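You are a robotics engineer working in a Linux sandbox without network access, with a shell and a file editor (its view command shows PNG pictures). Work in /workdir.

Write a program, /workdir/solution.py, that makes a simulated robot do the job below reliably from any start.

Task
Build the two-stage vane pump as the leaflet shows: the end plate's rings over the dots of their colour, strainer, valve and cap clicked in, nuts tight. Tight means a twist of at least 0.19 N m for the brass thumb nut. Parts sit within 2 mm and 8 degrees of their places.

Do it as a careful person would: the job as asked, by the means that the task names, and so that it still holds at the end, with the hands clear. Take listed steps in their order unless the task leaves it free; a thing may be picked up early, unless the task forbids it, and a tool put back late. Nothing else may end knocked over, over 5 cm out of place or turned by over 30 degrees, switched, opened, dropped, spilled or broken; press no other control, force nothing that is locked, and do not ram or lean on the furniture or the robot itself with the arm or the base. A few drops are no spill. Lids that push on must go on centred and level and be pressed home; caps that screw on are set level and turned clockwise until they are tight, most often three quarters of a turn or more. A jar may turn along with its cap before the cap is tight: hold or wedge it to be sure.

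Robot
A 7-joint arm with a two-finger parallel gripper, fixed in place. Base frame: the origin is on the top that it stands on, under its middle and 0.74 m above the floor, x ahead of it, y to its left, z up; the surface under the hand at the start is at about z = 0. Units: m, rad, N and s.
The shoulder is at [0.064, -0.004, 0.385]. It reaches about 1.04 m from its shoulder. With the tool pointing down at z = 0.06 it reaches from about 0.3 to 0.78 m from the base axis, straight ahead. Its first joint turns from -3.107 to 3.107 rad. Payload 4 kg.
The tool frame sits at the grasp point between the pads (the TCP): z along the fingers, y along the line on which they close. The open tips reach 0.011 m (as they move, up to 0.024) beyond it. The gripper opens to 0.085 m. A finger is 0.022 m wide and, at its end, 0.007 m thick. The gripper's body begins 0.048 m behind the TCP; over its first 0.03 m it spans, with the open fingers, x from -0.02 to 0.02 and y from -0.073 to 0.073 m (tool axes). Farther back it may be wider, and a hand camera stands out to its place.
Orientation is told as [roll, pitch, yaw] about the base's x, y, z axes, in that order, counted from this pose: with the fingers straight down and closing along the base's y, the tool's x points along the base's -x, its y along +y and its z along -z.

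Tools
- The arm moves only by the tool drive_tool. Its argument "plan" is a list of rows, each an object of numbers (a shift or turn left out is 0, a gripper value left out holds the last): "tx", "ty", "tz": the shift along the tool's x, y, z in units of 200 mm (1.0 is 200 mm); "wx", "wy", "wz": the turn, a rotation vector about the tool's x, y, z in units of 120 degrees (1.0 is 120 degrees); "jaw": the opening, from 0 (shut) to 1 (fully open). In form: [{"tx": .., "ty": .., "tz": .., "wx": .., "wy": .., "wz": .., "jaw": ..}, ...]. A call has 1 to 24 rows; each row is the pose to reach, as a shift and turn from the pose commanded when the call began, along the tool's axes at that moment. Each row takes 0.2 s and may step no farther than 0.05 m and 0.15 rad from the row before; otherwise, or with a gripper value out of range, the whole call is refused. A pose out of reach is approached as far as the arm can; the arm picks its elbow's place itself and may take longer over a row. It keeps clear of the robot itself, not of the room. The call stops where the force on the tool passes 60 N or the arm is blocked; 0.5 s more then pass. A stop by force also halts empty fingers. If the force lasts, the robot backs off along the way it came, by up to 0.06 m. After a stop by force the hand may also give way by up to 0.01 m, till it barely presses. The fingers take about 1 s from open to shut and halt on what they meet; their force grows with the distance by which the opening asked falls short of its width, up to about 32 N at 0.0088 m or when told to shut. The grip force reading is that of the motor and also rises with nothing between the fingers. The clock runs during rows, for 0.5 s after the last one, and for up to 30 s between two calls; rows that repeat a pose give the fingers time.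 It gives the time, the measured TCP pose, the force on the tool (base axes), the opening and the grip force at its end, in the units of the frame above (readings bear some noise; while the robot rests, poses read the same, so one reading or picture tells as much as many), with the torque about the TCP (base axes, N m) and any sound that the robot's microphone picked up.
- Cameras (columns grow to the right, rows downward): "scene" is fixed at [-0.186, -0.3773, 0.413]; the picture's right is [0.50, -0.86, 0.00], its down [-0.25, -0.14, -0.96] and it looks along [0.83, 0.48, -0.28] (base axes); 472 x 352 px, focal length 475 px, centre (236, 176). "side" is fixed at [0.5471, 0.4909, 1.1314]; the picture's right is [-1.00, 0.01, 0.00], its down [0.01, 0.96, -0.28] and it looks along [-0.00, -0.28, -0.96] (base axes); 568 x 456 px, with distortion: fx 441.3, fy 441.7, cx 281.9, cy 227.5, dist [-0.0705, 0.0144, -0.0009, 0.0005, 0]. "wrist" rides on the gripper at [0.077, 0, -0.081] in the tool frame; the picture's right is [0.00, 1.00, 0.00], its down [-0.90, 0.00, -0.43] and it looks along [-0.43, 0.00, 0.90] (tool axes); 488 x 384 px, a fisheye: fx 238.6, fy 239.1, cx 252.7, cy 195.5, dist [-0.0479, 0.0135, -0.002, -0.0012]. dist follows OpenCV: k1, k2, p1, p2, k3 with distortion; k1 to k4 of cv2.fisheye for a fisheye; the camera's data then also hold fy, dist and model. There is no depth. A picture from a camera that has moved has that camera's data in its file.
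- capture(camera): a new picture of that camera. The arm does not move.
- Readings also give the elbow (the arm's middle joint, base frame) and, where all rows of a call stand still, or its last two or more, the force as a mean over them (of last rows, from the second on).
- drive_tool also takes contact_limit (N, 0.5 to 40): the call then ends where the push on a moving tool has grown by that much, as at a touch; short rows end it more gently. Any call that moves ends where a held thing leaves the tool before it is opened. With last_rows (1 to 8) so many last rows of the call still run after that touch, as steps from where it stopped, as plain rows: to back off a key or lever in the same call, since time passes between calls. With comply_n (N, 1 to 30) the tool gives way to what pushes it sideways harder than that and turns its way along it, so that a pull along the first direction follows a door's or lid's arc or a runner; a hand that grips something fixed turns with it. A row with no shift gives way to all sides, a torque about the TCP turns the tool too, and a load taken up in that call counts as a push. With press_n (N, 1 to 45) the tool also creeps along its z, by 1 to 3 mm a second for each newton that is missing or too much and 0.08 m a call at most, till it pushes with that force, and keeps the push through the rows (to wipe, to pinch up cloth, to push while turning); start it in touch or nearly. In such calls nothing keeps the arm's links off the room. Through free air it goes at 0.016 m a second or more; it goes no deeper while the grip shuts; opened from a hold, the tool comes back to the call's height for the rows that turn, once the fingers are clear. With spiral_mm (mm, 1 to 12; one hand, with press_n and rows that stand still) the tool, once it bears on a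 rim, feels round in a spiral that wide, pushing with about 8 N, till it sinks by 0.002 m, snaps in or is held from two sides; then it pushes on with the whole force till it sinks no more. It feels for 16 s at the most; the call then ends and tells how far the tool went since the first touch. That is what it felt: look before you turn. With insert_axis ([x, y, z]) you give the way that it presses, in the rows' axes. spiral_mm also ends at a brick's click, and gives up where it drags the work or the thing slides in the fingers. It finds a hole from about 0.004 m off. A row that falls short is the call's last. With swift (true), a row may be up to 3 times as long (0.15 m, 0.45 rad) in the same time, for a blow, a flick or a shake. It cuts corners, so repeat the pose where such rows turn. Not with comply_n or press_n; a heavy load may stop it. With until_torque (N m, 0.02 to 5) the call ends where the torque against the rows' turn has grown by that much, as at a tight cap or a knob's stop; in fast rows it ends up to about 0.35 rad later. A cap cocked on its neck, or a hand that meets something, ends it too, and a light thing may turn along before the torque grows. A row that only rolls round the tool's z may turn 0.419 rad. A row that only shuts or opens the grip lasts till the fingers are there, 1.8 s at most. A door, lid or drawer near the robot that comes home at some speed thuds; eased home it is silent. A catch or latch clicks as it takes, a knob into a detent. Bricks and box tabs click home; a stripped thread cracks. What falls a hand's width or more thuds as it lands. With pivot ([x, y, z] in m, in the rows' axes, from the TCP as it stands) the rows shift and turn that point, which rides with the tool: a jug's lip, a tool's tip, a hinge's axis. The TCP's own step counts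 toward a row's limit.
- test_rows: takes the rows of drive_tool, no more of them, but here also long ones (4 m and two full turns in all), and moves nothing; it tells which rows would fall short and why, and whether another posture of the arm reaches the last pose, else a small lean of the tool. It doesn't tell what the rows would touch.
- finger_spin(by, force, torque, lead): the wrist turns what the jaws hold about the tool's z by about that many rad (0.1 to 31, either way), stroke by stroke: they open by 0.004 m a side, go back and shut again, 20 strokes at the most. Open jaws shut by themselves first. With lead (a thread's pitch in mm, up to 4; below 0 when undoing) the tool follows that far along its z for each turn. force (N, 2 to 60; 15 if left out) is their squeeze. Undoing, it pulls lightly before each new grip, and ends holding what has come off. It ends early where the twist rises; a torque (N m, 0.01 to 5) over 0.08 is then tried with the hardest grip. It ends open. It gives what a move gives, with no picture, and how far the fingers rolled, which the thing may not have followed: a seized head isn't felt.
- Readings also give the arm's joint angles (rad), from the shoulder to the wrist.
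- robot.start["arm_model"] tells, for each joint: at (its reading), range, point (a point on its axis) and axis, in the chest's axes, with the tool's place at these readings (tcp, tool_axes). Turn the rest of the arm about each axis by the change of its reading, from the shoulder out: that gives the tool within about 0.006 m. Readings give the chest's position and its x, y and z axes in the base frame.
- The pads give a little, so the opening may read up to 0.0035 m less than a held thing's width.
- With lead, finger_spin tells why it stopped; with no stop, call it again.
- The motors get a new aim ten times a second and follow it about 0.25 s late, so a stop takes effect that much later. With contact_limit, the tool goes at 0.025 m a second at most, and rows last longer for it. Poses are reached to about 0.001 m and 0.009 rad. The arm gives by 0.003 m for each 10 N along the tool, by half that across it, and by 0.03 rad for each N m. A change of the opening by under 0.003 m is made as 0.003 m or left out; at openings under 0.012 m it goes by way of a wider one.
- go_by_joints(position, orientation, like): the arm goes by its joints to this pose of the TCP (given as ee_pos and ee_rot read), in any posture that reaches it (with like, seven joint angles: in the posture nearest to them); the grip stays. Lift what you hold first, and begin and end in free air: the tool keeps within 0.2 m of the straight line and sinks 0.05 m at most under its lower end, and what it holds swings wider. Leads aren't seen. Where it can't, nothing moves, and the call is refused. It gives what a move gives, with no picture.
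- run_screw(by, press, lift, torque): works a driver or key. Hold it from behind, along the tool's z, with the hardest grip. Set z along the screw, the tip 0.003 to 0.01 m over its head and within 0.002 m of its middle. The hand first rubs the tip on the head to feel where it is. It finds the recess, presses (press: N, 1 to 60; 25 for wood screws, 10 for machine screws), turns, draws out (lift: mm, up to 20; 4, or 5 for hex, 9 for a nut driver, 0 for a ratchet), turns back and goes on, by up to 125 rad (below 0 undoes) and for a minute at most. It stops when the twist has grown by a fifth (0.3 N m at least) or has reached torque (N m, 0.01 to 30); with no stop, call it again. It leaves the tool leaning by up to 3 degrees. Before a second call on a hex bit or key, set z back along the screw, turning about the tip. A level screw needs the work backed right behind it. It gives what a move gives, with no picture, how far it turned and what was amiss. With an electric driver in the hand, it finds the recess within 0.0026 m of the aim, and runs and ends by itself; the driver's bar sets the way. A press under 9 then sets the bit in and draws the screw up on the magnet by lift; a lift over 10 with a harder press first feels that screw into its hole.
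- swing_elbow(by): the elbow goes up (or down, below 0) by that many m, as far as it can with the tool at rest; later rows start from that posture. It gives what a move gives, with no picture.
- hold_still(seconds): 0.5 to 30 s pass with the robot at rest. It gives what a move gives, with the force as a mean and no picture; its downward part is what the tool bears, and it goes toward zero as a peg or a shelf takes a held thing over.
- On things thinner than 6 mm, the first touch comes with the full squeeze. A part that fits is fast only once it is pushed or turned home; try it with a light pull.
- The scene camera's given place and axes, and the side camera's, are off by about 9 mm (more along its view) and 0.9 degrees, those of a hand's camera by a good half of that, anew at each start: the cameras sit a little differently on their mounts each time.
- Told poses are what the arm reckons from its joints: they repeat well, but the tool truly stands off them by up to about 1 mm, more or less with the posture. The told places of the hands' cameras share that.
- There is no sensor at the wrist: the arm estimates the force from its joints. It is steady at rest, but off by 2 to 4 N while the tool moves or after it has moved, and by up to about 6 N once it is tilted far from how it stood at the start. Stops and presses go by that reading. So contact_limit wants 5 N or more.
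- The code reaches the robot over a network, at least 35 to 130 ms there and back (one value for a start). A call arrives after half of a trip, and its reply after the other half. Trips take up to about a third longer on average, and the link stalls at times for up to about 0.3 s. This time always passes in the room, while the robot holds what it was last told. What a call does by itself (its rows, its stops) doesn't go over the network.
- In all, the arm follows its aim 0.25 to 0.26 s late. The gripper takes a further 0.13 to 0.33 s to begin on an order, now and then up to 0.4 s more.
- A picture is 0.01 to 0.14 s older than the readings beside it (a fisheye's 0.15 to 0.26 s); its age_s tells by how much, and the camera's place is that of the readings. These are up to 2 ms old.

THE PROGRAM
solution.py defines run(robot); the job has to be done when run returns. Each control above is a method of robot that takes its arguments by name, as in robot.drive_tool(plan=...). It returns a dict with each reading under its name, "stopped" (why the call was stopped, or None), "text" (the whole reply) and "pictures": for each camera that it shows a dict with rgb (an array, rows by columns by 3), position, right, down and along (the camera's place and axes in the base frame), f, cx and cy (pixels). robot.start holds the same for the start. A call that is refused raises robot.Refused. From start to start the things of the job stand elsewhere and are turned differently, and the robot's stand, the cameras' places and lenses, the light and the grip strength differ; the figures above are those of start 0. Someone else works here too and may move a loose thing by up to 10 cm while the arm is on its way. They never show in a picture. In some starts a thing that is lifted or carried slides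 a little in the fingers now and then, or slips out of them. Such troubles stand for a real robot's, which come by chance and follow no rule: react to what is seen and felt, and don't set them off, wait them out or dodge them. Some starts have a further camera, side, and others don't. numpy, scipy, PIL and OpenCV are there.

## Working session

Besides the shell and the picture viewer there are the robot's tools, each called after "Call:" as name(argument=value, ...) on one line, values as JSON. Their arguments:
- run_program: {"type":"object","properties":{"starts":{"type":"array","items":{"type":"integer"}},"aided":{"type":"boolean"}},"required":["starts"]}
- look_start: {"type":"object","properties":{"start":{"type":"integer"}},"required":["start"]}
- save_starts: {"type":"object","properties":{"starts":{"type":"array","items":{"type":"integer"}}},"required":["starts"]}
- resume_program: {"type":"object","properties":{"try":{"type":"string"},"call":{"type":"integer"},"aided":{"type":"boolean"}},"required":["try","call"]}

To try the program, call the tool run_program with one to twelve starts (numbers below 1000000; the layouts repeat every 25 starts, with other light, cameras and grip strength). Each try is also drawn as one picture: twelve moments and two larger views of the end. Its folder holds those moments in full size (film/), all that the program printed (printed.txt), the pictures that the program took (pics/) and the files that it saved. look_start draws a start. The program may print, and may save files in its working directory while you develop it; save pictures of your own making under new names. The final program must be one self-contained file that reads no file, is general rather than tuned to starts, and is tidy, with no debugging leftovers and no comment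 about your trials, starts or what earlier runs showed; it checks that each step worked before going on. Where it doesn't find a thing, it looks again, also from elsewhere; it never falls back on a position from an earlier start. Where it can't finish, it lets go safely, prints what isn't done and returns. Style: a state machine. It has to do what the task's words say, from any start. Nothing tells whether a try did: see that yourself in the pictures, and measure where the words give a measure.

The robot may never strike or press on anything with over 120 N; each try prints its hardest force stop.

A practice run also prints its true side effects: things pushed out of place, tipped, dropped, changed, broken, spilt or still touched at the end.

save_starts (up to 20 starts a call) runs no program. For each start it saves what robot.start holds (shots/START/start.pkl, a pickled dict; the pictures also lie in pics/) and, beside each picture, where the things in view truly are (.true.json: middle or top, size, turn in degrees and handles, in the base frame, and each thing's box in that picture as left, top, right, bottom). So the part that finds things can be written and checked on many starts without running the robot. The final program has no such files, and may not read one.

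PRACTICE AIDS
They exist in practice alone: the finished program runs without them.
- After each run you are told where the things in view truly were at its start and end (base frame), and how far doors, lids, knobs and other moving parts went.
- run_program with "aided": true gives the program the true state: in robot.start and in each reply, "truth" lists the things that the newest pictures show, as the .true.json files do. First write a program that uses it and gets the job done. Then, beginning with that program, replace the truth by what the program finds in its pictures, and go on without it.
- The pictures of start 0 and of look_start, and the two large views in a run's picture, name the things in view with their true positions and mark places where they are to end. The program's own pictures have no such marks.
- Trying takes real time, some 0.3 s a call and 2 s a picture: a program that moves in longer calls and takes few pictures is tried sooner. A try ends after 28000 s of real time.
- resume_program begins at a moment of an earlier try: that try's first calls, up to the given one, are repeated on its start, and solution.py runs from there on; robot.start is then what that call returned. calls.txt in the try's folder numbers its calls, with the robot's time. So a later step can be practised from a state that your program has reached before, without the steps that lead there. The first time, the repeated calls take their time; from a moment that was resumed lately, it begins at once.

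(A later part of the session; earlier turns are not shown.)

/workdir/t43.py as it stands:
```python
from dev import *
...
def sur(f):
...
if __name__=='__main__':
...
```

```bash
cd /workdir && cat src/e_find.py
```

```text
# ---------------------------------------------------------------------------------------------
# Finding things
# ---------------------------------------------------------------------------------------------

def edge_field(image, floor):
    """Edge directions as (cos, sin) of twice their angle, scaled to one where they are strong."""
    image = image.reshape(*image.shape[:2], -1)
    along, across = (cv2.Sobel(image, -1, *order, scale=1 / 8).reshape(image.shape)
                     for order in ((1, 0), (0, 1)))
    edges = np.dstack([np.sum(along ** 2 - across ** 2, 2), np.sum(2 * along * across, 2)])
    return edges / (np.linalg.norm(edges, axis=2, keepdims=True) + floor ** 2)


class Mosaic:
    """Several views laid over each other on level planes, in a frame that stands on the bench."""

    def __init__(self, views, frame, half, cell, screens=()):
        self.views, self.frame, self.cell, self.screens = views, frame, cell, screens
        self.low = -np.array(half)
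        self.grid = plan_grid(self.low, half, cell).astype(np.float32)
        self.layers = {}

    def cell_of(self, points):
        return (points[..., :2] - self.low) / self.cell - 0.5

    def window(self, place, reach):
        centre = carry(inverse(self.frame), place)
        low, high = (np.maximum(self.cell_of(centre + side), 0).astype(int) for side in (-reach, reach))
        return slice(low[1], high[1]), slice(low[0], high[0])

    def screened(self, eye, height):
        """The cells of a plane that the screens hide from an eye."""
        mask = np.zeros(self.grid.shape[:2], np.uint8)
        for body in self.screens:
            for block in body.shape.solids:
                points = carry(inverse(self.frame) @ body.pose, block.hull)
                points = points[(points[:, 2] > height + 2 * MM) & (points[:, 2] < eye[2] - 20 * MM)]
                if len(points):
                    points = eye + (points - eye) * (height - eye[2]) / (points[:, 2:] - eye[2])
                    cv2.fillConvexPoly(mask, cv2.convexHull(self.cell_of(points).astype(np.int32)), 1)
        return cv2.dilate(mask, np.ones((3, 3))) > 0

    def sightings(self, height):
        """For each view: its window in the grid, the pixels of those cells and their weights."""
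        for view in self.views:
            eye = carry(inverse(self.frame), view.eye)
            window = self.window(view.eye, 1.3 * eye[2])
            cells = self.grid[window]
            if min(cells.shape[:2]) < 3:
                continue
            points = np.dstack([cells, np.full_like(cells[..., 0], height)])
            pixels = view.camera.project(carry((inverse(view.pose) @ self.frame).astype("f4"), points))
            weight = (eye[2] / np.linalg.norm(points - eye.astype("f4"), axis=2)) ** 5
            weight *= sample(view.usable, pixels) > 0.99
            yield view, window, pixels, weight * ~self.screened(eye, height)[window]

    def layer(self, height):
        """The edge field and the paints on the plane at about a height; zero where none sees it."""
        level = round(height / (2 * self.cell))
        if level not in self.layers:
            sums = np.zeros((*self.grid.shape[:2], 3 + len(PAINTS)), np.float32)
            for view, window, pixels, weight in self.sightings(2 * self.cell * level):
                edges = edge_field(sample(view.tones, pixels), 0.03)
                values = np.dstack([edges, sample(view.paints, pixels), np.ones_like(weight)])
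                sums[window] += weight[..., None] * values
            sums /= sums[..., -1:] + 0.02
            self.layers[level] = [packed(sums[..., k], np.int8) for k in range(2 + len(PAINTS))]
        return self.layers[level]

    def matches(self, kind, pose, count):
        """The likeliest bodies of a kind that lie as at a pose, but shifted and turned.

        Each comes with a score for the outline and paint of a level cut near its top.
        """
        body = Body(kind, pose)
        height = cut_height(body)
        *edges, strange, paint = (unpacked(self.layer(height)[k]) for k in (0, 1, 2, 2 + paint_index(kind)))
        planes = (*edges, (2 * paint + strange) / 3 if kind in PAINT_OF else paint)
        best, turns = np.zeros((2, *paint.shape), np.float32)
        for angle in search_angles(body, 2 * self.cell):
            kernels = cut_kernels(Body(kind, turn(z=angle) @ pose), height - 0.5 * MM, self.cell)
            score = sum(cv2.filter2D(plane, -1, kernel, borderType=cv2.BORDER_CONSTANT)
                        for plane, kernel in zip(planes, kernels))
            turns[score > best] = angle
            best = np.maximum(best, score)
        peaks = np.argwhere((best == ndimage.maximum_filter(best, 7)) & (best > 0.15))
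        peaks = sorted(map(tuple, peaks), key=lambda cell: -best[cell])[:count]
        spots = [level_pose(*self.grid[cell], 0, turns[cell]) for cell in peaks]
        return [(best[cell], Body(kind, self.frame @ spot @ pose)) for cell, spot in zip(peaks, spots)]

    def clutter(self, known):
        """Points that look like something from every side, but belong to no known body."""
        found, below = [], True
        for height in np.arange(4, 110, 8) * MM:
            bench, seen = np.zeros((2, *self.grid.shape[:2]), np.float32)
            for view, window, pixels, weight in self.sightings(height):
                bench[window] += (weight > 0) * (sample(view.paints[..., 0].copy(), pixels) < 0.5)
                seen[window] += weight > 0
            below = below & (seen > 1) & (bench == 0)
            solid = ndimage.binary_opening(below)
            shell = solid & ~ndimage.binary_erosion(solid, iterations=2)
            found.append(raised(self.grid[::2, ::2][shell[::2, ::2]], height))
        points = carry(self.frame, np.vstack(found))
        footprints = cKDTree(np.vstack([body.skin[:, :2] for body in known]))
        return points[footprints.query(points[:, :2])[0] > 12 * MM]


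def paint_index(kind):
    return PAINTS.index(PAINT_OF.get(kind, "grey"))


def cut_height(body):
    """The height at which a body's outline looks most alike from all sides."""
    if body.kind in ROUND and attitude(body) == LYING:
        return body.middle[2]
    points = body.skin
    reach = np.linalg.norm((points - body.middle)[:, :2], axis=1)
    return 38 * MM if body.kind == "base" else points[reach > 0.98 * reach.max(), 2].max()


def search_angles(body, step):
    """The turns at which a body's outline differs by about a step."""
    if body.kind in ROUND and attitude(body) != LYING and not repeat_angle(body.kind):
        return [0.0]
    period = 2 * np.pi if body.kind in ONE_WAY_UP and attitude(body) == LYING else np.pi
    return period * spread(period * body.shape.span, step, least=8)


def cut_kernels(body, height, cell):
    """Weights for the edge field and the paint round a body whose middle is over the origin."""
    reach = (np.ceil(body.shape.span / cell) + 4.5) * cell
    cells = plan_grid((-reach, -reach), (reach, reach), cell)
    outside = body.distance(np.dstack([cells, np.full_like(cells[..., 0], height)]))
    inside = (outside < 0).astype(np.float32)
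    ring = cv2.dilate(inside, np.ones((7, 7))) - cv2.dilate(inside, np.ones((3, 3)))
    slope = edge_field(cv2.GaussianBlur(inside, (0, 0), 0.7), 0.25)
    slope /= 2 * np.linalg.norm(slope, axis=2).sum()
    return slope[..., 0], slope[..., 1], (inside / inside.sum() - ring / ring.sum()) / 2


def rest_poses(kind, height):
    """The poses in which a thing can rest at a height, with its middle over the origin."""
    poses = [np.eye(4)]
    if kind in ONE_WAY_UP & ROUND:
        poses.append(turn(x=np.pi))
    if kind in ROUND or kind in VANES:
        poses.append(turn(y=np.pi / 2))
    if kind in VANES or "stator" in kind:
        poses.append(turn(x=np.pi / 2))
    return [resting(kind, pose, height * UP) for pose in poses]


def best_views(body, views, others, count):
    """The views that show most of a body, and largest."""
    points = body.skin[body.skin[:, 2] > body.middle[2] - 1 * MM]
    points = points[::1 + len(points) // 30]
    views = sorted(views, key=lambda view: np.linalg.norm(view.eye - body.middle))[:2 * count]
    merits = [view.sees(points, others).mean() / np.linalg.norm(view.eye - body.middle) ** 2
              for view in views]
    return [views[k] for k in np.argsort(merits)[::-1][:count] if merits[k] > 0.2 * max(merits)]


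def paint_share(body, points, paint, views, others=()):
    """How much of what the views show of some points on a body has a paint."""
    shares = [np.zeros(1)]
    for view in views:
        hidden = body.shape.hides(points, carry(inverse(body.pose), view.eye))
        shown = carry(body.pose, points[~hidden])
        shown = shown[view.sees(shown, others)]
        if len(shown):
            shares.append(sample(view.paints, view.project(shown)[None])[0, :, PAINTS.index(paint)])
    return np.concatenate(shares).mean()


def red_side(body, points, views, others=()):
    """The side (1 or -1, along x) on which marks at mirrored points are red; 0 if it is unclear."""
    near, far = (paint_share(body, points * [side, 1, 1], "red", views, others) for side in (1, -1))
    return int(np.sign(near - far)) if abs(near - far) > 0.1 else 0


def likeness(body, views, others):
    """How well a body's silhouette covers the patch of its paint in the views, from 0 to 1."""
    hits = total = 1e-3
    for view in views:
        distance = np.linalg.norm(view.eye - body.middle)
        reach = 1.15 * view.camera.focal * (body.shape.span + 8 * MM) / distance
        pixels = view.project(body.middle) + plan_grid(-reach, reach, reach[0] / 18).reshape(-1, 2)
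        behind = view.at_height(pixels, -1 * MM)
        ways = (behind - view.eye) / np.linalg.norm(behind - view.eye, axis=1, keepdims=True)
        inside, rim, near = (body.hides(behind, view.eye, margin * MM) for margin in (-0.5, 1.5, 7))
        near[near] = view.sees(view.eye + distance * ways[near])
        total += 0.5 * np.sum(near & inside)
        near[near] = view.sees(view.eye + distance * ways[near], others)
        backed = near.copy()
        backed[near] = ~view.sees(behind[near], others)
        paints = sample(view.paints, pixels[None])[0]
        strange, own = paints[:, 0], paints[:, paint_index(body.kind)]
        if body.kind in PAINT_OF:
            hit, spill = np.where(backed, own, (own + strange) / 2), np.where(backed, own, strange)
        else:
            hit, spill = np.where(backed, 0.6 * own, own), np.where(backed, 0, strange)
        hits += hit[near & inside].sum()
        total += 0.5 * np.sum(near & inside) + spill[near & ~rim].sum()
    return hits / (total + 10)


def neighbours(body, bodies, reach):
    return [other for other in bodies if other is not body
            and np.linalg.norm(other.middle - body.middle) < other.shape.span + body.shape.span + reach]


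def overlap(first, second):
    """How deep two bodies reach into each other."""
    return -min(first.distance(second.skin).min(), second.distance(first.skin).min())


def locate_base(views, screens):
    """The body that is most like the pump's base in some views, and its fit."""
    centre = np.mean([view.eye for view in views], axis=0)
    mosaic = Mosaic(views, shift(*centre[:2]), (0.6, 0.6), 3 * MM, screens)
    found = [(0.0, None)]
    for _, match in mosaic.matches("base", np.eye(4), 3):
        for angle in (0, np.pi):
            base = Body("base", match.pose @ turn(z=angle))
            fit = refine(base, views, screens, doubt=(8, 8, 4, 1, 1, 5), rounds=(WIDE, WIDE, NARROW))
            face = base.shape.skin[np.abs(base.shape.skin[:, 2] - 30 * MM) < 9 * MM]
            found.append((fit.support * paint_share(base, face, "teal", views, screens), base))
    return max(found, key=lambda f: f[0])


def locate_leaflet(views, base, screens):
    """The leaning leaflet that stands beside the base, and the support of its fit."""
    along = np.linspace(-0.2, 0.2, 9)
    paper = [(x, 0, z) for x in along for z in (0.012, 0.04, 0.1)]
    sides = [(x, 0, z) for x in (-0.22, 0.22) for z in (0.02, 0.04, 0.06)]
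    lean = turn(x=-LEAFLET_LEAN)
    points = np.vstack([carry(lean, np.array(paper + sides)), [(x, -0.008, 0) for x in along]])
    weights = np.repeat([1 / len(paper), -0.5 / len(sides), -0.5 / len(along)], [len(paper), len(sides), len(along)])
    spots = raised(plan_grid((-0.2, 0.08), (0.2, 0.4), 8 * MM).reshape(-1, 2), 0.0)
    found = []
    for side, angle in itertools.product((0, np.pi), np.arange(-15, 16, 2.5) * DEG):
        frame = base.pose @ turn(z=side + angle)
        values = np.zeros((2, len(spots), len(points)))
        for view in views:
            pixels = view.project(carry(frame, spots[:, None] + points))
            shown = view.camera.shows(pixels) * sample(view.usable, pixels)
            values += shown * sample(view.paints, pixels)[..., 0], shown
        score = (values[0] + 0.05) / (values[1] + 0.1) @ weights
        found.append((score.max(), frame @ shift(*spots[score.argmax()]) @ lean))
    leaflet = Body("leaflet", max(found, key=lambda f: f[0])[1])
    fit = refine(leaflet, views, screens, doubt=(10, 10, 0, 0, 0, 3), rounds=(WIDE, WIDE, NARROW))
    return fit.support, leaflet


SLABS = ("tall stator", "short stator", "middle plate", "end plate")
FIXTURES = ("valve holder", "vane holder", "plate rest")
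SMALL_PARTS = (*sorted(ROUND), *sorted(VANES))
SHELVES = {"base": 7.2 * MM, "vane holder": 8 * MM, "valve holder": 8 * MM, "plate rest": 12 * MM}


def sort_of(kind):
    return kind and kind.split()[-1]


def is_double(first, second):
    """Whether two bodies are the same thing, found twice."""
    return sort_of(first.kind) == sort_of(second.kind) and any(
        np.mean(one.distance(other.skin) < 1 * MM) > 0.45
        for one, other in ((first, second), (second, first)))


class Finder:
    """Finds the loose things in a set of views, the large ones first.

    A part that has gone astray is also looked for on top of the other things.
    """

    def __init__(self, views, base, fixed, astray=None):
        self.views, self.fixed, self.astray = views, fixed, astray
        self.floor = base.pose[2, 3]
        self.coarse, self.fine = (Mosaic(views, base.pose, (0.62, 0.36), cell, fixed)
                                  for cell in (3 * MM, 1.5 * MM))
        self.found, self.close_ups = [], {}

    def find(self, kinds, hints=()):
        """The best bodies for a list of kinds that don't overlap.

        A hint that still fits well saves the search, unless its sort of part has gone astray.
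        """
        missing = list(kinds)
        for tier in (SLABS, FIXTURES, SMALL_PARTS):
            judged = self.judged(Body(hint.kind, hint.pose) for hint in hints if hint.kind in tier)
            self.accept([(merit, body) for merit, body in judged
                         if merit > 0.45 and sort_of(body.kind) != sort_of(self.astray)], missing)
            judged += self.judged(body for kind in tier if kind in missing for body in self.guesses(kind))
            self.accept(judged, missing)
        return self.found

    def judged(self, bodies):
        return [(self.judge(body), body) for body in bodies]

    def accept(self, judged, missing):
        for merit, body in sorted(judged, key=lambda pair: -pair[0]):
            least = 0.12 if body.kind == "plate rest" else 0.24
            if body.kind in missing and merit > least and body not in self.found and not self.collides(body):
                if merit < 0.45 and body.kind in SMALL_PARTS:
                    merit, body = max([(merit, body), *self.variants(body)], key=lambda pair: pair[0])
                body.merit = merit  # dev
                missing.remove(body.kind)
                self.found.append(body)

    def places(self, kind):
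        """Where a kind of thing may rest: a mosaic, a height and how many guesses that is worth."""
        if kind not in SMALL_PARTS:
            yield self.coarse, 0.0, 10
            if kind.endswith("plate") or kind == self.astray:
                yield self.coarse, SHELVES["plate rest"], 10
            return
        yield self.fine, 0.0, 10
        for body in self.fixed + self.found:
            heights = {SHELVES[body.kind]} if body.kind in SHELVES else set()
            if kind == self.astray and body.kind in ("base", *SLABS, *FIXTURES):
                heights.add(38 * MM if body.kind == "base" else body.skin[:, 2].max() - self.floor)
            if heights and body not in self.close_ups:
                frame = shift(*body.middle[:2], self.floor)
                half = (body.shape.radius + 20 * MM,) * 2
                self.close_ups[body] = Mosaic(self.views, frame, half, 1.5 * MM, self.fixed)
            yield from ((self.close_ups[body], height, 4) for height in heights)

    def guesses(self, kind):
        """Rough poses for a kind of thing."""
        guesses = []
        for mosaic, height, count in self.places(kind):
            matches = [match for pose in rest_poses(kind, height)
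                       for match in mosaic.matches(kind, pose, 25)]
            bodies = (body for _, body in sorted(matches, key=lambda match: -match[0])
                      if not self.collides(body, 4 * MM) and self.is_borne(body, 5 * MM))
            guesses += itertools.islice(bodies, count)
        if kind == "plate rest":
            guesses += [Body(kind, plate.pose @ shift(0, side * 45 * MM, self.floor - plate.bottom))
                        for plate in self.found if plate.bottom > 6 * MM for side in (-1, 1)]
        return guesses

    def variants(self, body):
        """A body in its other ways to rest at the same spot, each with its merit."""
        for pose in rest_poses(body.kind, body.bottom):
            for angle in search_angles(Body(body.kind, pose), 8 * MM):
                other = Body(body.kind, level_pose(*body.middle[:2], 0, angle) @ pose)
                merit = self.judge(other)
                if not self.collides(other):
                    yield merit, other

    def around(self, body, reach=0.0):
        return neighbours(body, self.fixed + self.found, reach)

    def collides(self, body, depth=3 * MM):
        return any(overlap(body, other) > depth or is_double(body, other)
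                   for other in self.around(body))

    def touches(self, body, within):
        return any(overlap(body, other) > -within for other in self.around(body))

    def is_borne(self, body, within):
        return body.bottom < self.floor + 2 * MM or body.kind in SLABS or self.touches(body, within)

    def judge(self, body):
        """Fits a body to the views and tells how well its edges and its paint agree with them."""
        others = self.around(body, 80 * MM)
        views = best_views(body, self.views, others, 4)
        loose = body.bottom > self.floor + 2 * MM
        rounds = ((4, 3, 2.5), NARROW)
        fit = refine(body, views, others, (3, 3, 2 * loose, 0, 0, 8), rounds)
        if body.kind == "end plate":
            side = red_side(body, RING_POINTS, views, others)
            body.pose = body.pose @ turn(z=np.pi * (side < 0)) if side else flipped(body.kind, body.pose)
            fit = refine(body, views, others, (1, 1, loose, 0, 0, 2), (NARROW,))
        if body.kind == self.astray or (body.kind in SMALL_PARTS and self.touches(body, 1 * MM)):
            tilted = Body(body.kind, body.pose)
            better = refine(tilted, views, others, (2, 2, 2, 8, 8, 8), (WIDE, *rounds))
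            if is_askew(tilted) and better.support > fit.support + 0.06:
                body.pose, fit = tilted.pose, better
        return fit.support * likeness(body, views, others) * self.is_borne(body, 2.5 * MM)
```

```bash
cd /workdir && cat src/g_arm.py; cat t43.py; cat t33.py
```

```text
# ---------------------------------------------------------------------------------------------
# The arm
# ---------------------------------------------------------------------------------------------

SHOULDER = np.array([0.06, 0.0, 0.385])
UPPER_ARM, FOREARM, WRIST_TO_TOOL = 0.4208, 0.3143, 0.3095
JOINT_LOW = np.array([-2.9, -2.1, -3.0, 0.22, -2.9, -1.95, -2.85])
JOINT_HIGH = np.array([2.9, 2.1, 3.0, 2.48, 2.9, 1.95, 2.85])
STIFFNESS = 3.3 / MM    # N/m, against a push from below
SPLAY = 0.65            # such a push also moves the tool outwards: by this times its give and outreach
TOOL_DOWN = turn(y=np.pi)


def tool_pose(place, yaw, lean=0.0):
    """The tool with its camera on the side of the yaw; a lean points the fingers to that side."""
    return shift(*place) @ turn(z=yaw + np.pi) @ turn(y=lean) @ TOOL_DOWN


def bearing(place):
    return np.arctan2(place[1] - SHOULDER[1], place[0] - SHOULDER[0])


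def outreach(place):
    return np.hypot(place[0] - SHOULDER[0], place[1] - SHOULDER[1])


def around_shoulder(angle, distance, height):
    return np.append(SHOULDER[:2] + distance * heading(angle), height)


def joints_for(tool):
    """Joint angles that reach a tool pose with the elbow up, or None."""
    wrist = carry(tool, -WRIST_TO_TOOL * UP) - SHOULDER
    bend = (wrist @ wrist - UPPER_ARM ** 2 - FOREARM ** 2) / (2 * UPPER_ARM * FOREARM)
    if abs(bend) > 1:
        return None
    swing, elbow = np.arctan2(wrist[1], wrist[0]), np.arccos(bend)
    lift = (np.arctan2(np.hypot(*wrist[:2]), wrist[2])
            - np.arctan2(FOREARM * np.sin(elbow), UPPER_ARM + FOREARM * bend))
    rest = inverse(turn(z=swing) @ turn(y=lift + elbow)) @ tool @ turn(z=np.pi)
    roll, pitch = np.arctan2(rest[1, 2], rest[0, 2]), np.arccos(np.clip(rest[2, 2], -1, 1))
    spin = yaw_of(turn(y=-pitch) @ turn(z=-roll) @ rest)
    choices = [np.array([swing, lift, 0, elbow, wrap(flip - roll), side * pitch, wrap(flip - spin)])
               for flip, side in ((0, 1), (np.pi, -1))]
    choices = [q for q in choices if np.all(q > JOINT_LOW) and np.all(q < JOINT_HIGH)]
    return min(choices, key=strain, default=None)


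def strain(joints):
    """How far the wrist is twisted from its easiest posture."""
    return abs(joints[4]) + 0.5 * abs(joints[6])


def arm_at(joints):
    """The elbow's place, the wrist's place and the tool's pose at some joint angles."""
    elbow = (shift(*SHOULDER) @ turn(z=joints[0]) @ turn(y=joints[1]) @ turn(z=-joints[2])
             @ shift(z=UPPER_ARM))
    wrist = elbow @ turn(y=joints[3]) @ turn(z=-joints[4]) @ shift(z=FOREARM)
    tool = wrist @ turn(y=joints[5]) @ turn(z=np.pi - joints[6]) @ shift(z=WRIST_TO_TOOL)
    return place_of(elbow), place_of(wrist), tool


def between(start, end, pace=40 * MM):
    """Poses along the straight line after a start up to an end, at most a pace apart."""
    way, angles = place_of(end) - place_of(start), turn_of(inverse(start) @ end)
    count = int(max(1, np.ceil(np.linalg.norm(way) / pace),
                    np.ceil(np.linalg.norm(angles) / min(0.13, 10 * pace))))
    return [shift(*way * k / count) @ start @ turn(*angles * k / count)
            for k in range(1, count + 1)]


def is_straight(start, end):
    """Whether a move is better made on a line than by the joints."""
    return apart(start, end) < 0.25 and np.linalg.norm(turn_of(inverse(start) @ end)) < 0.12


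class Arm:
    """The robot's controls in terms of poses; aim is the pose that it was last told."""

    def __init__(self, robot):
        self.robot, self.heard = robot, ""
        self.note(robot.start)
        self.aim = self.tool
        tool = shift(*robot.start["ee_pos"])
        axes = np.array(robot.start["arm_model"]["tool_axes"]).T
        tool[:3, :3] = Rotation.from_matrix(axes).as_matrix()
        self.camera = Camera(robot.start["pictures"]["wrist"], tool)

    def note(self, reply):
        self.reply = reply
        self.tool = shift(*reply["ee_pos"])
        self.tool[:3, :3] = Rotation.from_euler("xyz", reply["ee_rot"]).as_matrix()
        self.tool = self.tool @ TOOL_DOWN
        self.gap = reply["finger_gap"]
        self.force = np.array(reply["ft_force"])
        self.joints = np.array(reply["joint angles"])
        self.heard += "".join(line for line in reply["text"].splitlines() if "heard" in line)

    def has_heard_snap(self):
        return "snap" in self.heard or "click" in self.heard

    def drive(self, poses, gap=None, **options):
        """Runs through poses; returns whether it got through without a stop."""
        for first in range(0, len(poses), 24):
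            rows = []
            for pose in poses[first:first + 24]:
                step = inverse(self.aim) @ pose
                numbers = np.concatenate([place_of(step) / 0.2, turn_of(step) / (120 * DEG)])
                rows.append(dict(zip(("tx", "ty", "tz", "wx", "wy", "wz"), numbers.tolist())))
                if gap is not None:
                    rows[-1]["jaw"] = float(np.clip(gap / FULL_GAP, 0, 1))
            self.note(self.robot.drive_tool(plan=rows, **options))
            if self.reply["stopped"]:
                self.aim = self.tool
                return False
            self.aim = pose
        return True

    def line(self, pose, pace=40 * MM, gap=None, **options):
        return self.drive(between(self.aim, pose, pace), gap, **options)

    def settle(self, pose, within=0.3 * MM):
        """Goes to a pose in free air and corrects what the joints' friction leaves over."""
        self.line(pose, pace=10 * MM)
        for _ in range(4):
            miss = inverse(self.tool) @ pose
            if (np.linalg.norm((place_of(pose) - place_of(self.tool))[:2]) < within
                    and np.linalg.norm(turn_of(miss)) < 0.008):
                break
            self.line(self.aim @ nudge(0.7 * np.concatenate([place_of(miss), turn_of(miss)])))
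        self.aim = pose

    def lift(self, height, pace=40 * MM):
        """Goes straight up into free air, where the tool stands at its aim again."""
        free = self.line(shift(z=height) @ self.aim, pace)
        if apart(self.aim, self.tool) > 1.5 * MM:
            self.aim = self.tool
        return free

    def press(self, force, sink=0.0, spiral=None):
        """Pushes straight down on what is to sink by so much, and eases off again.

        With a spiral's width, it feels round for a hole.
        """
        place, give = place_of(self.tool), force / STIFFNESS
        slant = 0.0 if spiral else SPLAY * outreach(place) * give / (give + max(sink, 0))
        way = np.append(-slant * heading(bearing(place)), -1)
        axis = way @ self.aim[:3, :3] / np.linalg.norm(way)
        options = dict(spiral_mm=spiral / MM) if spiral else {}
        if self.drive([self.aim] * 5, press_n=force, insert_axis=axis.tolist(), **options):
            origin = self.tool if spiral else self.aim
            crept = origin[2, 3] - self.tool[2, 3] + max(self.force[2], 0) / STIFFNESS
            self.aim = shift(*crept * way) @ origin
        self.pressed = self.reply  # dev
        self.line(shift(z=1 * MM) @ self.tool)

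    def grip(self, gap):
        self.drive([self.aim], gap)

    def spin(self, **options):
        """Turns what the jaws hold; returns whether that ended at the torque asked for."""
        self.note(self.robot.finger_spin(**options))
        self.aim = self.tool
        return "twist" in self.reply["text"]

    def by_joints(self, pose, joints, halvings=2):
        """Swings the joints evenly to a posture, in shorter legs if the whole one is refused."""
        angles = Rotation.from_matrix((pose @ inverse(TOOL_DOWN))[:3, :3]).as_euler("xyz")
        try:
            self.note(self.robot.go_by_joints(position=place_of(pose).tolist(),
                                              orientation=angles.tolist(), like=joints.tolist()))
        except self.robot.Refused:
            print('   refused', halvings, str(sys.exc_info()[1])[:200], self.joints, joints, file=LOG)  # dev
            if not halvings:
                return self.line(pose)
            middle = (self.joints + joints) / 2
            return (self.by_joints(arm_at(middle)[2], middle, halvings - 1)
                    and self.by_joints(pose, joints, halvings - 1))
        self.aim = self.tool if self.reply["stopped"] else pose
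        return not self.reply["stopped"]

    def go(self, pose):
        return self.line(pose) if is_straight(self.aim, pose) else self.by_joints(pose, joints_for(pose))

    def look(self):
        self.drive([self.aim] * 2)
        picture = self.robot.capture(camera="wrist")["pictures"]["wrist"]
        return View(self.camera, picture, self.gap)

from dev import *
import resource,cProfile,pstats
def sur(f):
    d=pickle.load(open(f,'rb')); cam=None; views=[]
    for w in d['views']: v=unsmall(w,cam); cam=v.camera; views.append(v)
    return d,views,Body('base',d['base']),[Body('robot stand',np.eye(4)),Body('leaflet',d['leaflet'])]
if __name__=='__main__':
    print('import',rss())
    d,views,base,fixed=sur('runs/024_start3/sur1.pkl'); print('views',len(views),rss())
    for v in views: v.paints
    print('paints',rss()); t0=time.process_time()
    pr=cProfile.Profile(); pr.enable()
    F=Finder(views,base,fixed+[base]); th=F.find([s.kind for s in leaflet_steps()]+list(FIXTURES)); print('found',len(th),rss(),time.process_time()-t0)
    print([(len(m.layers),m.grid.shape) for m in [F.coarse,F.fine,*F.close_ups.values()]])
    F.coarse.clutter(fixed+th); print('clutter',rss(),time.process_time()-t0); pr.disable()
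    import io; s=io.StringIO(); pstats.Stats(pr,stream=s).sort_stats('cumtime').print_stats(26); print('\n'.join(l[:130].replace('/workdir/src/','') for l in s.getvalue().split('\n')[6:34]))
from dev import *
for s in map(int,sys.argv[1:]):
  cal,sur,B,L,th=data(s); t0=time.process_time()
  F=Finder(cal[3:]+sur,B,[B,L,Body('robot stand',np.eye(4))]); kinds=[st.kind for st in leaflet_steps()]+list(FIXTURES)
  found=F.find(kinds); o=[]
  for b in found:
      kinds.remove(b.kind); T=[t for t in th if t.kind==b.kind]; t=min(T,key=lambda t:np.linalg.norm(b.middle-t.t['centre'])) if T else None
      d=np.linalg.norm(b.middle-t.t['centre'])/MM if t else 0
      tilt=np.degrees(np.arccos(b.pose[2,2])); bad=t and (d>2.5 or abs(tilt-t.t['tilt'])>4 or (repeat_angle(b.kind) and abs(wrap(yaw_of(b.pose)/DEG-t.t['yaw'],repeat_angle(b.kind)/DEG))>3))
      if bad or b.merit<0.42: o.append(f"{b.kind} {b.merit:.2f}"+(f" d{d:.0f} tilt{tilt:.0f}/{t.t['tilt']} yaw{wrap(yaw_of(b.pose)/DEG-t.t['yaw'],360):.0f}" if bad else ''))
  cl=F.coarse.clutter(F.fixed+found)
  print(s,'%.0fs'%(time.process_time()-t0),'missing',kinds,'clutter',len(cl),'; '.join(o),flush=True)
  pickle.dump(dict(base=B.pose,leaflet=L.pose,things=[(b.kind,b.pose) for b in found],clutter=cl),open(f'v/scene{s}.pkl','wb'))
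```

```bash
cd /workdir && cat src/k_job.py | head -330
```

```text
# ---------------------------------------------------------------------------------------------
# The job
# ---------------------------------------------------------------------------------------------

HEADROOM = 0.27         # nothing on the bench stands higher than this
MOST_TROUBLES = 6       # at one step
MOST_PLANS = 14         # for one step
FEEL_FORCE = 10         # N, while a part feels for its hole
FEEL_WIDTH = 3 * MM
CLICK_FORCE = 30        # N, in the grip
PUSH_FORCE = 40         # N, with the fingertips
NUT_TORQUE = 0.24       # N m
THREAD_PITCH = 1.0      # mm
SEAT_MERIT = 0.08


@dataclass(eq=False)
class Step:
    """One part of the leaflet.  Heights are those of its underside over the base's, in mm."""
    kind: str
    x: float
    y: float
    seat: float
    entry: float        # where it meets the shaft, the studs or its hole
    deck: float         # the top of the stack under the fingers
    fall: float = 0.0   # it is let go so far over its seat
    yaw: float = 0.0


def leaflet_steps(red=1):
    """The steps in the leaflet's order, for a base whose red dot is on the given side."""
    shaft, studs = 98, 133
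    both = (-1, 1)
    return [
        Step("tall rotor", 0, SHAFT_Y, 38, shaft, 38),
        Step("tall stator", 0, 0, 38, studs, 38),
        *(Step("tall vane", side * VANE_X, SHAFT_Y, 38, 68, 68, fall=15) for side in both),
        Step("middle plate", 0, 0, 68, studs, 68),
        Step("short rotor", 0, SHAFT_Y, 76, shaft, 76),
        Step("short stator", 0, 0, 76, studs, 76),
        *(Step("short vane", side * VANE_X, SHAFT_Y, 76, 94, 94, fall=10) for side in both),
        Step("end plate", 0, 0, 94, studs, 94, yaw=np.pi * (red < 0)),
        Step("cap", 0, 0, 99, 104, 104),
        Step("valve", red * PORT_X, 0, 96, 104, 104),
        Step("strainer", -red * PORT_X, 0, 96, 104, 104),
        *(Step("spacer", side * STUD_X, 0, 104, studs, 104) for side in both),
        *(Step("nut", side * STUD_X, 0, 120, studs, 120) for side in both)]


class Trouble(Exception):
    """Something that the present state can't deal with."""


class Assembler:
    """The state machine: each state is a method that returns the next one."""

    def __init__(self, robot):
        self.robot, self.arm = robot, Arm(robot)
        self.stand = Body("robot stand", np.eye(4))
        self.base = self.leaflet = None
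        self.floor = HEADROOM   # all that isn't known lies below this height
        self.sweep = list(np.array([0, 45, -45, 90, -90, 20, -20, 135, -135]) * DEG)
        self.views = []         # pictures kept for the camera's calibration
        self.surveys = 0
        self.things = []        # what lies on the bench
        self.unchecked = []     # those things of which it isn't known whether they can stay
        self.clutter = []       # points on things that have no model
        self.built = []         # what sits on the base
        self.steps = leaflet_steps()
        self.troubles = self.plans = 0
        self.part = self.transfer = self.pull = None
        self.hold = None        # the held part's pose in the tool frame
        self.fastened = False   # whether the present part was felt to go home

    def run(self, state=None):
        state = state or self.find_base
        while state:
            self.entering(state)  # dev
            try:
                state = state()
            except Exception as trouble:
                print(f"{state.__name__}: {trouble}")
                if not isinstance(trouble, (Trouble, self.robot.Refused)): traceback.print_exc(file=LOG)  # dev
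                if isinstance(trouble, SystemError): raise  # dev
                self.say('TROUBLE', trouble, self.extra())  # dev
                self.troubles += 1
                state = self.recover if self.troubles <= MOST_TROUBLES + 3 else None
        if self.steps:
            print("Not done:", ", ".join(step.kind for step in self.steps))

    # ----- what is known -----

    def others(self, *without):
        bodies = [self.base, self.leaflet] + self.built + self.things
        return [body for body in bodies if body and body not in without]

    def room(self, *without):
        return Room([self.stand] + self.others(*without), self.floor, self.clutter)

    def seat_of(self, step, rise=0.0):
        return self.base.pose @ level_pose(step.x * MM, step.y * MM, (step.seat + rise) * MM, step.yaw)

    def goal_of(self, step):
        spun = step.kind == "nut"
        return Goal(self.seat_of(step, step.fall), self.floor + step.deck * MM,
                    (step.entry - step.seat - step.fall) * MM, repeat_angle(step.kind),
                    lean=(2 if spun else 32) * DEG, on_pump=True, spun=spun)

    def far_yaw(self):
        """The direction along the base that points away from the robot."""
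        away = bearing(place_of(self.base.pose))
        return away + wrap(yaw_of(self.base.pose) - away, np.pi)

    def holds_part(self):
        return self.hold is not None and abs(self.arm.gap - self.transfer.width + 1 * MM) < 3 * MM

    def is_on_guide(self, part):
        """Whether a part that was on its way in stands over its seat."""
        if not (self.transfer and self.transfer.goal.on_pump) or attitude(part) != STANDING:
            return False
        offset = part.middle - carry(self.transfer.target, part.shape.middle)
        return np.hypot(*offset[:2]) < 3 * MM and offset[2] < self.transfer.goal.stroke

    def tool_at(self, rise):
        """The tool's pose that has the held part so far above its target."""
        return shift(z=rise) @ self.transfer.target @ inverse(self.hold)

    def rise(self):
        """How far the held part is above its target."""
        return (self.arm.tool @ self.hold)[2, 3] - self.transfer.target[2, 3]

    # ----- moving and looking -----

    def travel(self, goal):
        arm = self.arm
        load = None if self.hold is None else Body(self.part.kind, self.hold)
        room = self.room(self.part) if load else self.room()
        route = next(free_routes(room, arm.aim, arm.joints, goal, arm.gap, load), None)
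        if route is None:
            raise Trouble("there is no free way")
        if not all(arm.go(pose) for pose in route):
            raise Trouble("the arm was stopped on its way")

    def look_at(self, target, distance, yaw, leans=(15, 28, 0, 40, -15, 52, -30)):
        """Views of a point from the first pose that has room: one, or none."""
        room = self.room()
        for angle, lean in itertools.product((0, 30, -30, 70, -70), leans):
            tool = tool_pose((0, 0, 0), yaw + angle * DEG, lean * DEG)
            tool = shift(*(target - carry(tool @ self.arm.camera.mount, distance * UP))) @ tool
            if (tool[2, 3] > 0.09 and room.allows(tool, FULL_GAP, 20 * MM)
                    and strain(joints_for(tool)) < 2.6):
                self.travel(tool)
                return [self.arm.look()]
        return []

    def look_round(self, spot):
        """Close views from three sides of the top of what stands at a spot."""
        points = self.room().points
        top = points[np.linalg.norm((points - spot)[:, :2], axis=1) < 30 * MM, 2].max(initial=0.0)
        return [view for angle in (-70, 0, 70)
                for view in self.look_at(np.append(spot[:2], top), 0.2, bearing(spot) + angle * DEG)]

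    def let_go(self):
        self.arm.grip(self.transfer.width + 8 * MM)
        self.hold = None
        self.arm.lift(self.transfer.goal.stroke + 30 * MM, pace=15 * MM)

    # ----- states that find things -----

    def find_base(self):
        """Looks for the pump's base, from one place after the other."""
        merit, self.base = locate_base([self.arm.look()], [self.stand])
        self.say('base', merit)  # dev
        if merit > 0.3:
            return self.overlook
        self.base = None
        return self.move_on

    def move_on(self):
        if not self.sweep:
            print("The pump's base is nowhere to be seen.")
            return None
        angle = self.sweep.pop(0)
        self.travel(tool_pose(around_shoulder(angle, 0.42, 0.38), angle))
        return self.find_base

    def overlook(self):
        """Makes sure of the base from high above, and finds the leaflet that stands beside it."""
        middle, views = self.base.middle, []
        place = around_shoulder(bearing(middle) + 0.1 * np.sin(2 * self.troubles),
                                np.clip(outreach(middle), 0.3, 0.52), 0.35)
        for angle in (90, 0, -90):
            self.travel(tool_pose(place, self.far_yaw() + angle * DEG))
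            views.append(self.arm.look())
        merit, seen = locate_base(views[1:2], [self.stand])
        if merit < 0.3:
            raise Trouble("what looked like the base isn't it")
        base = max((Body("base", seen.pose @ turn(z=angle)) for angle in (0, np.pi)),
                   key=lambda base: calibrate(base, views).support)
        fit = calibrate(base, views)
        support, leaflet = locate_leaflet(views, base, [base])
        self.say('overlook', merit, fit.support, support)  # dev
        if min(fit.support, support) < 0.5:
            raise Trouble("the base and its leaflet can't be made out")
        self.base, self.leaflet, self.views, self.floor = base, leaflet, views, 0.0
        return self.read_dots

    def read_dots(self):
        """Looks at the base closely from all sides and reads on which side its red dot is."""
        middle = carry(self.base.pose, 50 * MM * UP)
        for angle, leans in ((-90, (0, -12)), (0, (25, 12)), (0, (0, -12)), (90, (-25, -12)), (90, (0, 12))):
            self.views += self.look_at(middle, 0.24, self.far_yaw() + (angle + 8 * self.troubles) * DEG, leans)
        fit = calibrate(self.base, self.views)
        red = red_side(self.base, DOT_POINTS, self.views[3:])
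        self.say('dots', red, fit.support, len(self.views))  # dev
        if not red or fit.support < 0.5:
            raise Trouble("the dots on the base can't be read")
        self.steps = leaflet_steps(red)
        return self.survey

    def survey(self):
        """Looks over the whole bench, each time from other places, and finds what lies there."""
        columns = (0.36, 0.18, 0.0, -0.2, -0.4)
        spots = np.array([(x, -0.11) for x in columns] + [(x, 0.11) for x in columns[::-1]])
        spots += 0.06 * heading(2.4 * self.surveys) * (self.surveys > 0)
        views = self.look_round(self.part.middle) if self.part else []
        for target in carry(self.base.pose, raised(spots, 0.0)):
            views += self.look_at(target, 0.29, bearing(target))
        if self.views:
            fit = calibrate(self.base, self.views + views)
            self.say('calibrated', fit.values / np.repeat([MM, DEG, MM, DEG], 3), fit.support)  # dev
            self.floor, views, self.views = self.base.pose[2, 3], self.views[3:] + views, []
        self.surveys += 1
        if refine(self.leaflet, views, [self.base], doubt=(5, 5, 0, 0, 0, 2)).support < 0.45:
            self.say('leaflet lost')  # dev
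            self.leaflet = locate_leaflet(views, self.base, [self.base])[1]
        fixed = [self.stand, self.leaflet, self.base] + self.built
        step = self.steps[0]
        finder = Finder(views, self.base, fixed, (self.part or step).kind if self.troubles else None)
        hints = self.things + [Body(step.kind, self.seat_of(step, rise))
                               for rise in np.arange(0, step.entry - step.seat, 4) if self.part]
        self.things = finder.find([step.kind for step in self.steps] + list(FIXTURES), hints)
        self.clutter = [finder.coarse.clutter(fixed + self.things)]
        self.unchecked = [body for body in self.things
                          if body.kind not in (step.kind, *FIXTURES) and self.troubles < 3]
        self.surveyed(views)  # dev
        return self.choose

    # ----- states that move a part -----

    def choose(self):
        """Picks the part for the next step, and the grasp that takes it there or to a free spot."""
        self.plans += 1
        if not self.steps or self.plans > MOST_PLANS:
            return self.retreat
        kind = self.steps[0].kind
        parts = [body for body in self.things if body.kind == kind]
        if not parts:
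            raise Trouble(f"the {kind} isn't to be seen")
        parts.sort(key=lambda body: (body is not self.part, apart(body.pose, self.base.pose)))
        for self.part in filter(self.is_on_guide, parts):
            rise = self.part.middle[2] - carry(self.transfer.target, self.part.shape.middle)[2]
            self.part.pose = shift(z=rise) @ self.transfer.target
            needs_hand = kind in PLUGS | {"nut"} and not self.fastened
            return self.approach if needs_hand or rise > 2 * MM else self.check
        while self.unchecked:
            if self.gets_hemmed_in(self.unchecked[-1]) and self.sets_aside(self.unchecked[-1]):
                return self.approach
            self.unchecked.pop()
        for care, self.part in itertools.product(CARES, parts):
            room = self.room(self.part)
            self.transfer = self.plan(room, self.part, care)
            if self.transfer:
                return self.approach
            for self.pull in itertools.islice(drags(room, self.part, care), 12):
                if self.plan(room, Body(kind, shift(*self.pull.way) @ self.part.pose), care):
                    return self.drag
        return self.make_room

    def make_room(self):
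        """Draws a part that can't be grasped nearer, or takes a neighbour out of its way."""
        part = self.part
        for self.pull in drags(self.room(part), part, CARES[0]):
            return self.drag
        near = sorted(neighbours(part, self.things, 60 * MM), key=lambda body: -overlap(body, part))
        if any(self.sets_aside(body) for body in near if body.kind not in FIXTURES):
            return self.approach
        raise Trouble(f"the {part.kind} can't be grasped")

    def gets_hemmed_in(self, part):
        """Whether the growing stack would leave no room to grasp a part."""
        if part not in self.things or overlap(part, self.base) < -40 * MM:
            return False
        earlier = itertools.takewhile(lambda step: step.kind != part.kind, self.steps)
        stack = [Body(step.kind, self.seat_of(step)) for step in earlier]
        room = Room([self.stand] + self.others(part) + stack, self.floor, self.clutter)
        return not self.plan(room, part, CARES[0])

    def sets_aside(self, part):
        """Plans to take a part to a free spot; returns whether there is a way."""
        room = self.room(part)
        for care in CARES:
            transfer = self.plan_staging(room, part, care)
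            if transfer:
                self.part, self.transfer = part, transfer
                return True
        return False

    def plan(self, room, part, care, hops=3):
        """The first of the transfers that bring a part to its seat, or None."""
        return self.plan_seating(room, part, care) or self.plan_staging(room, part, care, hops)

    def plan_seating(self, room, part, care):
        if attitude(part) != STANDING or is_askew(part):
            return None
        step = next(step for step in self.steps if step.kind == part.kind)
        return plan_transfer(room, part, self.goal_of(step), self.far_yaw(), care)

    def plan_staging(self, room, part, care, hops=3):
        """The first of at most so many transfers that stand a part up on a free spot, or None."""
        for goal in staging_goals(room, part, self.base, hops):
            transfer = plan_transfer(room, part, goal, bearing(place_of(goal.pose)), care)
            if transfer:
                staged = Body(part.kind, transfer.target)
                left = {STANDING: 0, LYING: 1, INVERTED: 2}[attitude(staged)]
                if self.plan_staging(room, staged, care, left) if left else self.plan_seating(room, staged, care):
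                    return transfer
        return None
```

```bash
cd /workdir && cat src/k_job.py | tail -n +331
```

```text
    def make_sure_of_part(self, doubt=(4, 4, 0, 0, 0, 8), rounds=(WIDE, NARROW)):
        """Looks where exactly the part lies; returns whether that is about where it was thought."""
        part, before, hover = self.part, self.part.pose, self.arm.aim
        views, others = [self.arm.look()], self.others(part)
        if views[0].sees(part.skin, others).mean() < 0.35:
            views += self.look_round(part.middle)
            self.travel(hover)
        fit = refine(part, views, others, doubt, rounds)
        merit = fit.support * likeness(part, views, others)
        self.say('shown %.2f' % views[0].sees(part.skin, others).mean())  # dev
        self.keep(views[0], 'hover', fit, before, merit)  # dev
        if merit < 0.15:
            part.pose = before
            raise Trouble(f"the {part.kind} isn't where it was")
        return np.abs(carry(before, part.shape.skin) - part.skin).max() < 5 * MM

    def drag(self):
        """Hooks the shut fingers into a stator's bore and draws it within reach."""
        arm, part, pull = self.arm, self.part, self.pull

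        def hook():
            return shift(*part.middle[:2], part.bottom) @ pull.hook

        self.travel(shift(z=HOVER) @ hook())
        self.make_sure_of_part()
        arm.grip(0.0)
        arm.settle(shift(z=20 * MM) @ hook(), within=1 * MM)
        if not arm.line(hook(), pace=5 * MM, contact_limit=8):
            raise Trouble("the fingers met something")
        slack = 7 * MM * pull.way / np.linalg.norm(pull.way)
        arm.line(shift(*pull.way + slack) @ arm.aim, pace=5 * MM, contact_limit=20)
        self.say('drawn', arm.reply['stopped'], arm.force)  # dev
        arm.line(shift(*-slack) @ arm.aim)
        part.pose = shift(*(place_of(arm.aim) - place_of(hook()))[:2]) @ part.pose
        arm.lift(HOVER)
        arm.grip(FULL_GAP)
        self.make_sure_of_part((6, 6, 0, 0, 0, 15), ((12, 10, 8), WIDE, NARROW))
        return self.choose

    def approach(self):
        """Goes over the part and looks where exactly it lies."""
        transfer = self.transfer
        if not self.is_on_guide(self.part):
            self.part.pose = transfer.source
        self.say('plan', self.part.kind, 'hold', place_of(transfer.hold) / MM, 'up', transfer.hold[:3, 2], transfer.goal.on_pump, round(transfer.opening, 3))  # dev
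        self.arm.grip(transfer.opening)
        self.travel(shift(z=HOVER) @ self.part.pose @ inverse(transfer.hold))
        return self.grasp if self.make_sure_of_part() else self.choose

    def grasp(self):
        arm, part, planned = self.arm, self.part, self.transfer.hold
        tool = part.pose @ inverse(planned)
        arm.settle(shift(z=20 * MM) @ tool, within=0.6 * MM)
        is_flat = part.skin[:, 2].max() - part.bottom < 6 * MM     # then feel for what it lies on
        if not arm.line(shift(z=-6 * MM * is_flat) @ tool, pace=5 * MM, contact_limit=8):
            self.say('touch', (arm.tool[2, 3] - tool[2, 3]) / MM, arm.force)  # dev
            if arm.tool[2, 3] > tool[2, 3] + 2.5 * MM:
                raise Trouble("the fingers met something")
            arm.lift(1 * MM)
        arm.grip(0.0)
        self.hold = moved_to(planned, place_of(inverse(arm.tool) @ part.pose))
        self.hold[1, 3] = planned[1, 3]
        self.hold = squared(part.kind, self.hold)
        self.say('gripped %.1f/%.1f' % (arm.gap / MM, self.transfer.width / MM), arm.reply['finger_force'], place_of(self.hold) / MM, arm.force)  # dev
        if not self.holds_part():
            arm.grip(self.transfer.opening)
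            raise Trouble(f"the fingers haven't got the {part.kind}")
        if self.is_on_guide(part) and part.kind not in PLUGS:
            return self.insert
        if not (arm.line(shift(z=10 * MM) @ tool, pace=5 * MM)
                and arm.line(shift(z=HOVER) @ tool, pace=20 * MM)):
            raise Trouble(f"the {part.kind} didn't come up")
        return self.bring

    def bring(self):
        """Carries the part over its goal and looks how it sits in the hand."""
        arm, part, goal = self.arm, self.part, self.transfer.goal
        self.travel(self.tool_at(goal.stroke + 20 * MM))
        view = arm.look()
        if not self.holds_part():
            raise Trouble(f"the {part.kind} has slipped out")
        part.pose = view.tool @ self.hold
        expected = part.pose  # dev
        fit = refine(part, [view], doubt=(1, 0.5, 1.5, 0.3, 2, 2 if "rotor" in part.kind else 0.3),
                     axes=view.tool)
        self.keep(view, 'hand', fit, expected)  # dev
        self.hold = inverse(view.tool) @ part.pose
        return self.insert if goal.on_pump else self.set_down

    def set_down(self):
        arm = self.arm
        arm.settle(self.tool_at(8 * MM), within=1 * MM)
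        arm.line(self.tool_at(-2 * MM), pace=2 * MM, contact_limit=5)
        self.say('set down', self.rise() / MM, arm.force)  # dev
        self.part.pose = self.transfer.target
        self.let_go()
        return self.choose

    def insert(self):
        """Lowers the part into its place; where it catches on a rim, it feels its way in."""
        arm, kind = self.arm, self.part.kind
        arm.heard = ""
        if self.rise() > self.transfer.goal.stroke:
            arm.settle(self.tool_at(self.transfer.goal.stroke + 4 * MM))
        self.say('settled', self.offset(), arm.force)  # dev
        for _ in range(4):
            arm.line(shift(z=-self.rise() - 1.5 * MM) @ arm.aim, pace=5 * MM, contact_limit=8)
            self.say('down', self.offset(), arm.force, self.extra())  # dev
            if not self.holds_part():
                raise Trouble(f"the {kind} has slipped out")
            if kind in PLUGS:
                return self.click
            if kind == "nut" and self.rise() < 8 * MM:
                return self.screw
            if self.rise() < 2.5 * MM:
                return self.release
            arm.press(FEEL_FORCE, spiral=FEEL_WIDTH)
            self.say('spiral', self.offset(), arm.force, self.extra())  # dev
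        raise Trouble(f"the {kind} doesn't go in")

    def click(self):
        """Presses a plug home; if it stays on the rim, it feels its way in and presses again."""
        arm = self.arm
        for force, spiral in ((CLICK_FORCE, None), (FEEL_FORCE, FEEL_WIDTH), (CLICK_FORCE, None)):
            arm.press(force, self.rise(), spiral)
            self.say('press', self.offset(), arm.pressed['ft_force'], arm.force, arm.heard)  # dev
            if arm.has_heard_snap():
                return self.release
            if not spiral and self.rise() < 3 * MM:
                return self.push_home
        raise Trouble(f"the {self.part.kind} doesn't go in")

    def push_home(self):
        """Lets go of a plug that hasn't snapped in and pushes on its top with the shut fingers."""
        arm, part = self.arm, self.part
        self.let_go()
        part.pose = self.transfer.target
        arm.grip(0.0)
        tool = tool_pose(carry(part.pose, (part.shape.height + tip_reach(0.0)) * UP), self.far_yaw())
        self.travel(shift(z=20 * MM) @ tool)
        arm.line(shift(z=-3 * MM) @ tool, pace=5 * MM, contact_limit=8)
        self.say('on top', (place_of(arm.tool) - place_of(tool)) / MM, arm.force, self.extra())  # dev
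        arm.press(PUSH_FORCE, arm.tool[2, 3] - tool[2, 3])
        self.say('pushed', (place_of(arm.tool) - place_of(tool)) / MM, arm.pressed['ft_force'], arm.heard)  # dev
        arm.lift(40 * MM, pace=10 * MM)
        if not arm.has_heard_snap():
            raise Trouble(f"the {part.kind} doesn't click in")
        self.fastened = True
        return self.check

    def screw(self):
        """Runs a nut down its stud till it twice bears the twist, then gives it the hardest grip."""
        arm, tight = self.arm, 0
        for _ in range(8):
            bore = arm.spin(by=31, force=15, torque=NUT_TORQUE, lead=THREAD_PITCH)
            self.say('spin', round(self.rise() / MM, 1), self.extra())  # dev
            tight = tight + 1 if bore else 0
            if tight == 2:
                arm.spin(by=1.5, force=60, torque=2 * NUT_TORQUE)
                self.say('last', round(self.rise() / MM, 1), self.extra())  # dev
                return self.release
        raise Trouble("the nut doesn't get tight")

    def release(self):
        self.fastened = True
        self.let_go()
        return self.check

    def check(self):
        """Looks whether the part sits in its place, and from other sides too if that is unclear."""
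        part = self.part
        seat = shift(z=-self.steps[0].fall * MM) @ self.transfer.target
        self.arm.grip(FULL_GAP)
        view = self.arm.look()
        if not self.sits(seat, [view]) and not self.sits(seat, self.look_round(place_of(seat))):
            raise Trouble(f"the {part.kind} isn't in its place")
        self.things.remove(part)
        self.built.append(part)
        self.steps.pop(0)
        self.negative(view)  # dev
        self.part = self.transfer = None
        self.troubles = self.plans = 0
        self.fastened = False
        return self.choose

    def sits(self, seat, views):
        self.part.pose = seat
        seen, others = Body(self.part.kind, seat), self.others(self.part)
        fit = refine(seen, views, others, doubt=(0.5, 0.5, 2, 0, 0, 2))
        merit = fit.support * likeness(seen, views, others)
        self.part.pose = seen.pose; self.keep(views[0], 'seat', fit, seat, merit); self.part.pose = seat  # dev
        return merit > SEAT_MERIT and apart(seen.pose, seat) < 2.5 * MM

    # ----- states that get out of trouble -----

    def recover(self):
        """Frees the hand and goes up, to look afresh or to give up."""
        arm = self.arm
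        arm.drive([arm.aim] * 3)
        if self.holds_part() and self.troubles <= MOST_TROUBLES + 1:
            return self.put_away
        if self.hold is not None:
            spot = np.append((arm.tool @ self.hold)[:2, 3], self.floor)
            self.part.pose, self.hold = resting(self.part.kind, self.part.pose, spot), None
            arm.grip(self.transfer.width + 8 * MM)
        arm.lift(max(self.floor + 0.17 - arm.aim[2, 3], 0.01), pace=15 * MM)
        arm.grip(FULL_GAP)
        if self.troubles > MOST_TROUBLES:
            return self.retreat
        if not self.leaflet:
            return self.move_on
        return self.read_dots if self.views else self.survey

    def put_away(self):
        """Puts the held part down on a free spot, to be grasped anew."""
        arm, part, room = self.arm, self.part, self.room(self.part)
        if apart(arm.tool, self.base.pose) < 0.2:
            arm.lift(max(self.floor + 0.15 - (arm.tool @ self.hold)[2, 3], 0.01), pace=10 * MM)
        for spot, angle in itertools.product(free_spots(room, part, self.base), sorted(wrap(TURNS), key=abs)):
            target = resting(part.kind, turn(z=angle) @ self.transfer.target, spot)
            tool = shift(z=10 * MM) @ target @ inverse(self.hold)
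            if CARES[0].suits(tool) and room.has_shaft(tool, (self.transfer.width + 8 * MM,), HOVER, 2 * MM):
                self.transfer.target, self.transfer.goal = target, Goal(target, self.floor)
                return self.bring
        raise Trouble(f"there is no place for the {part.kind}")

    def retreat(self):
        """Takes the hand clear of the pump."""
        if self.leaflet:
            angle = bearing(self.base.middle)
            self.travel(tool_pose(around_shoulder(angle, 0.36, 0.33), angle))
        return None


def run(robot):
    Assembler(robot).run()
```

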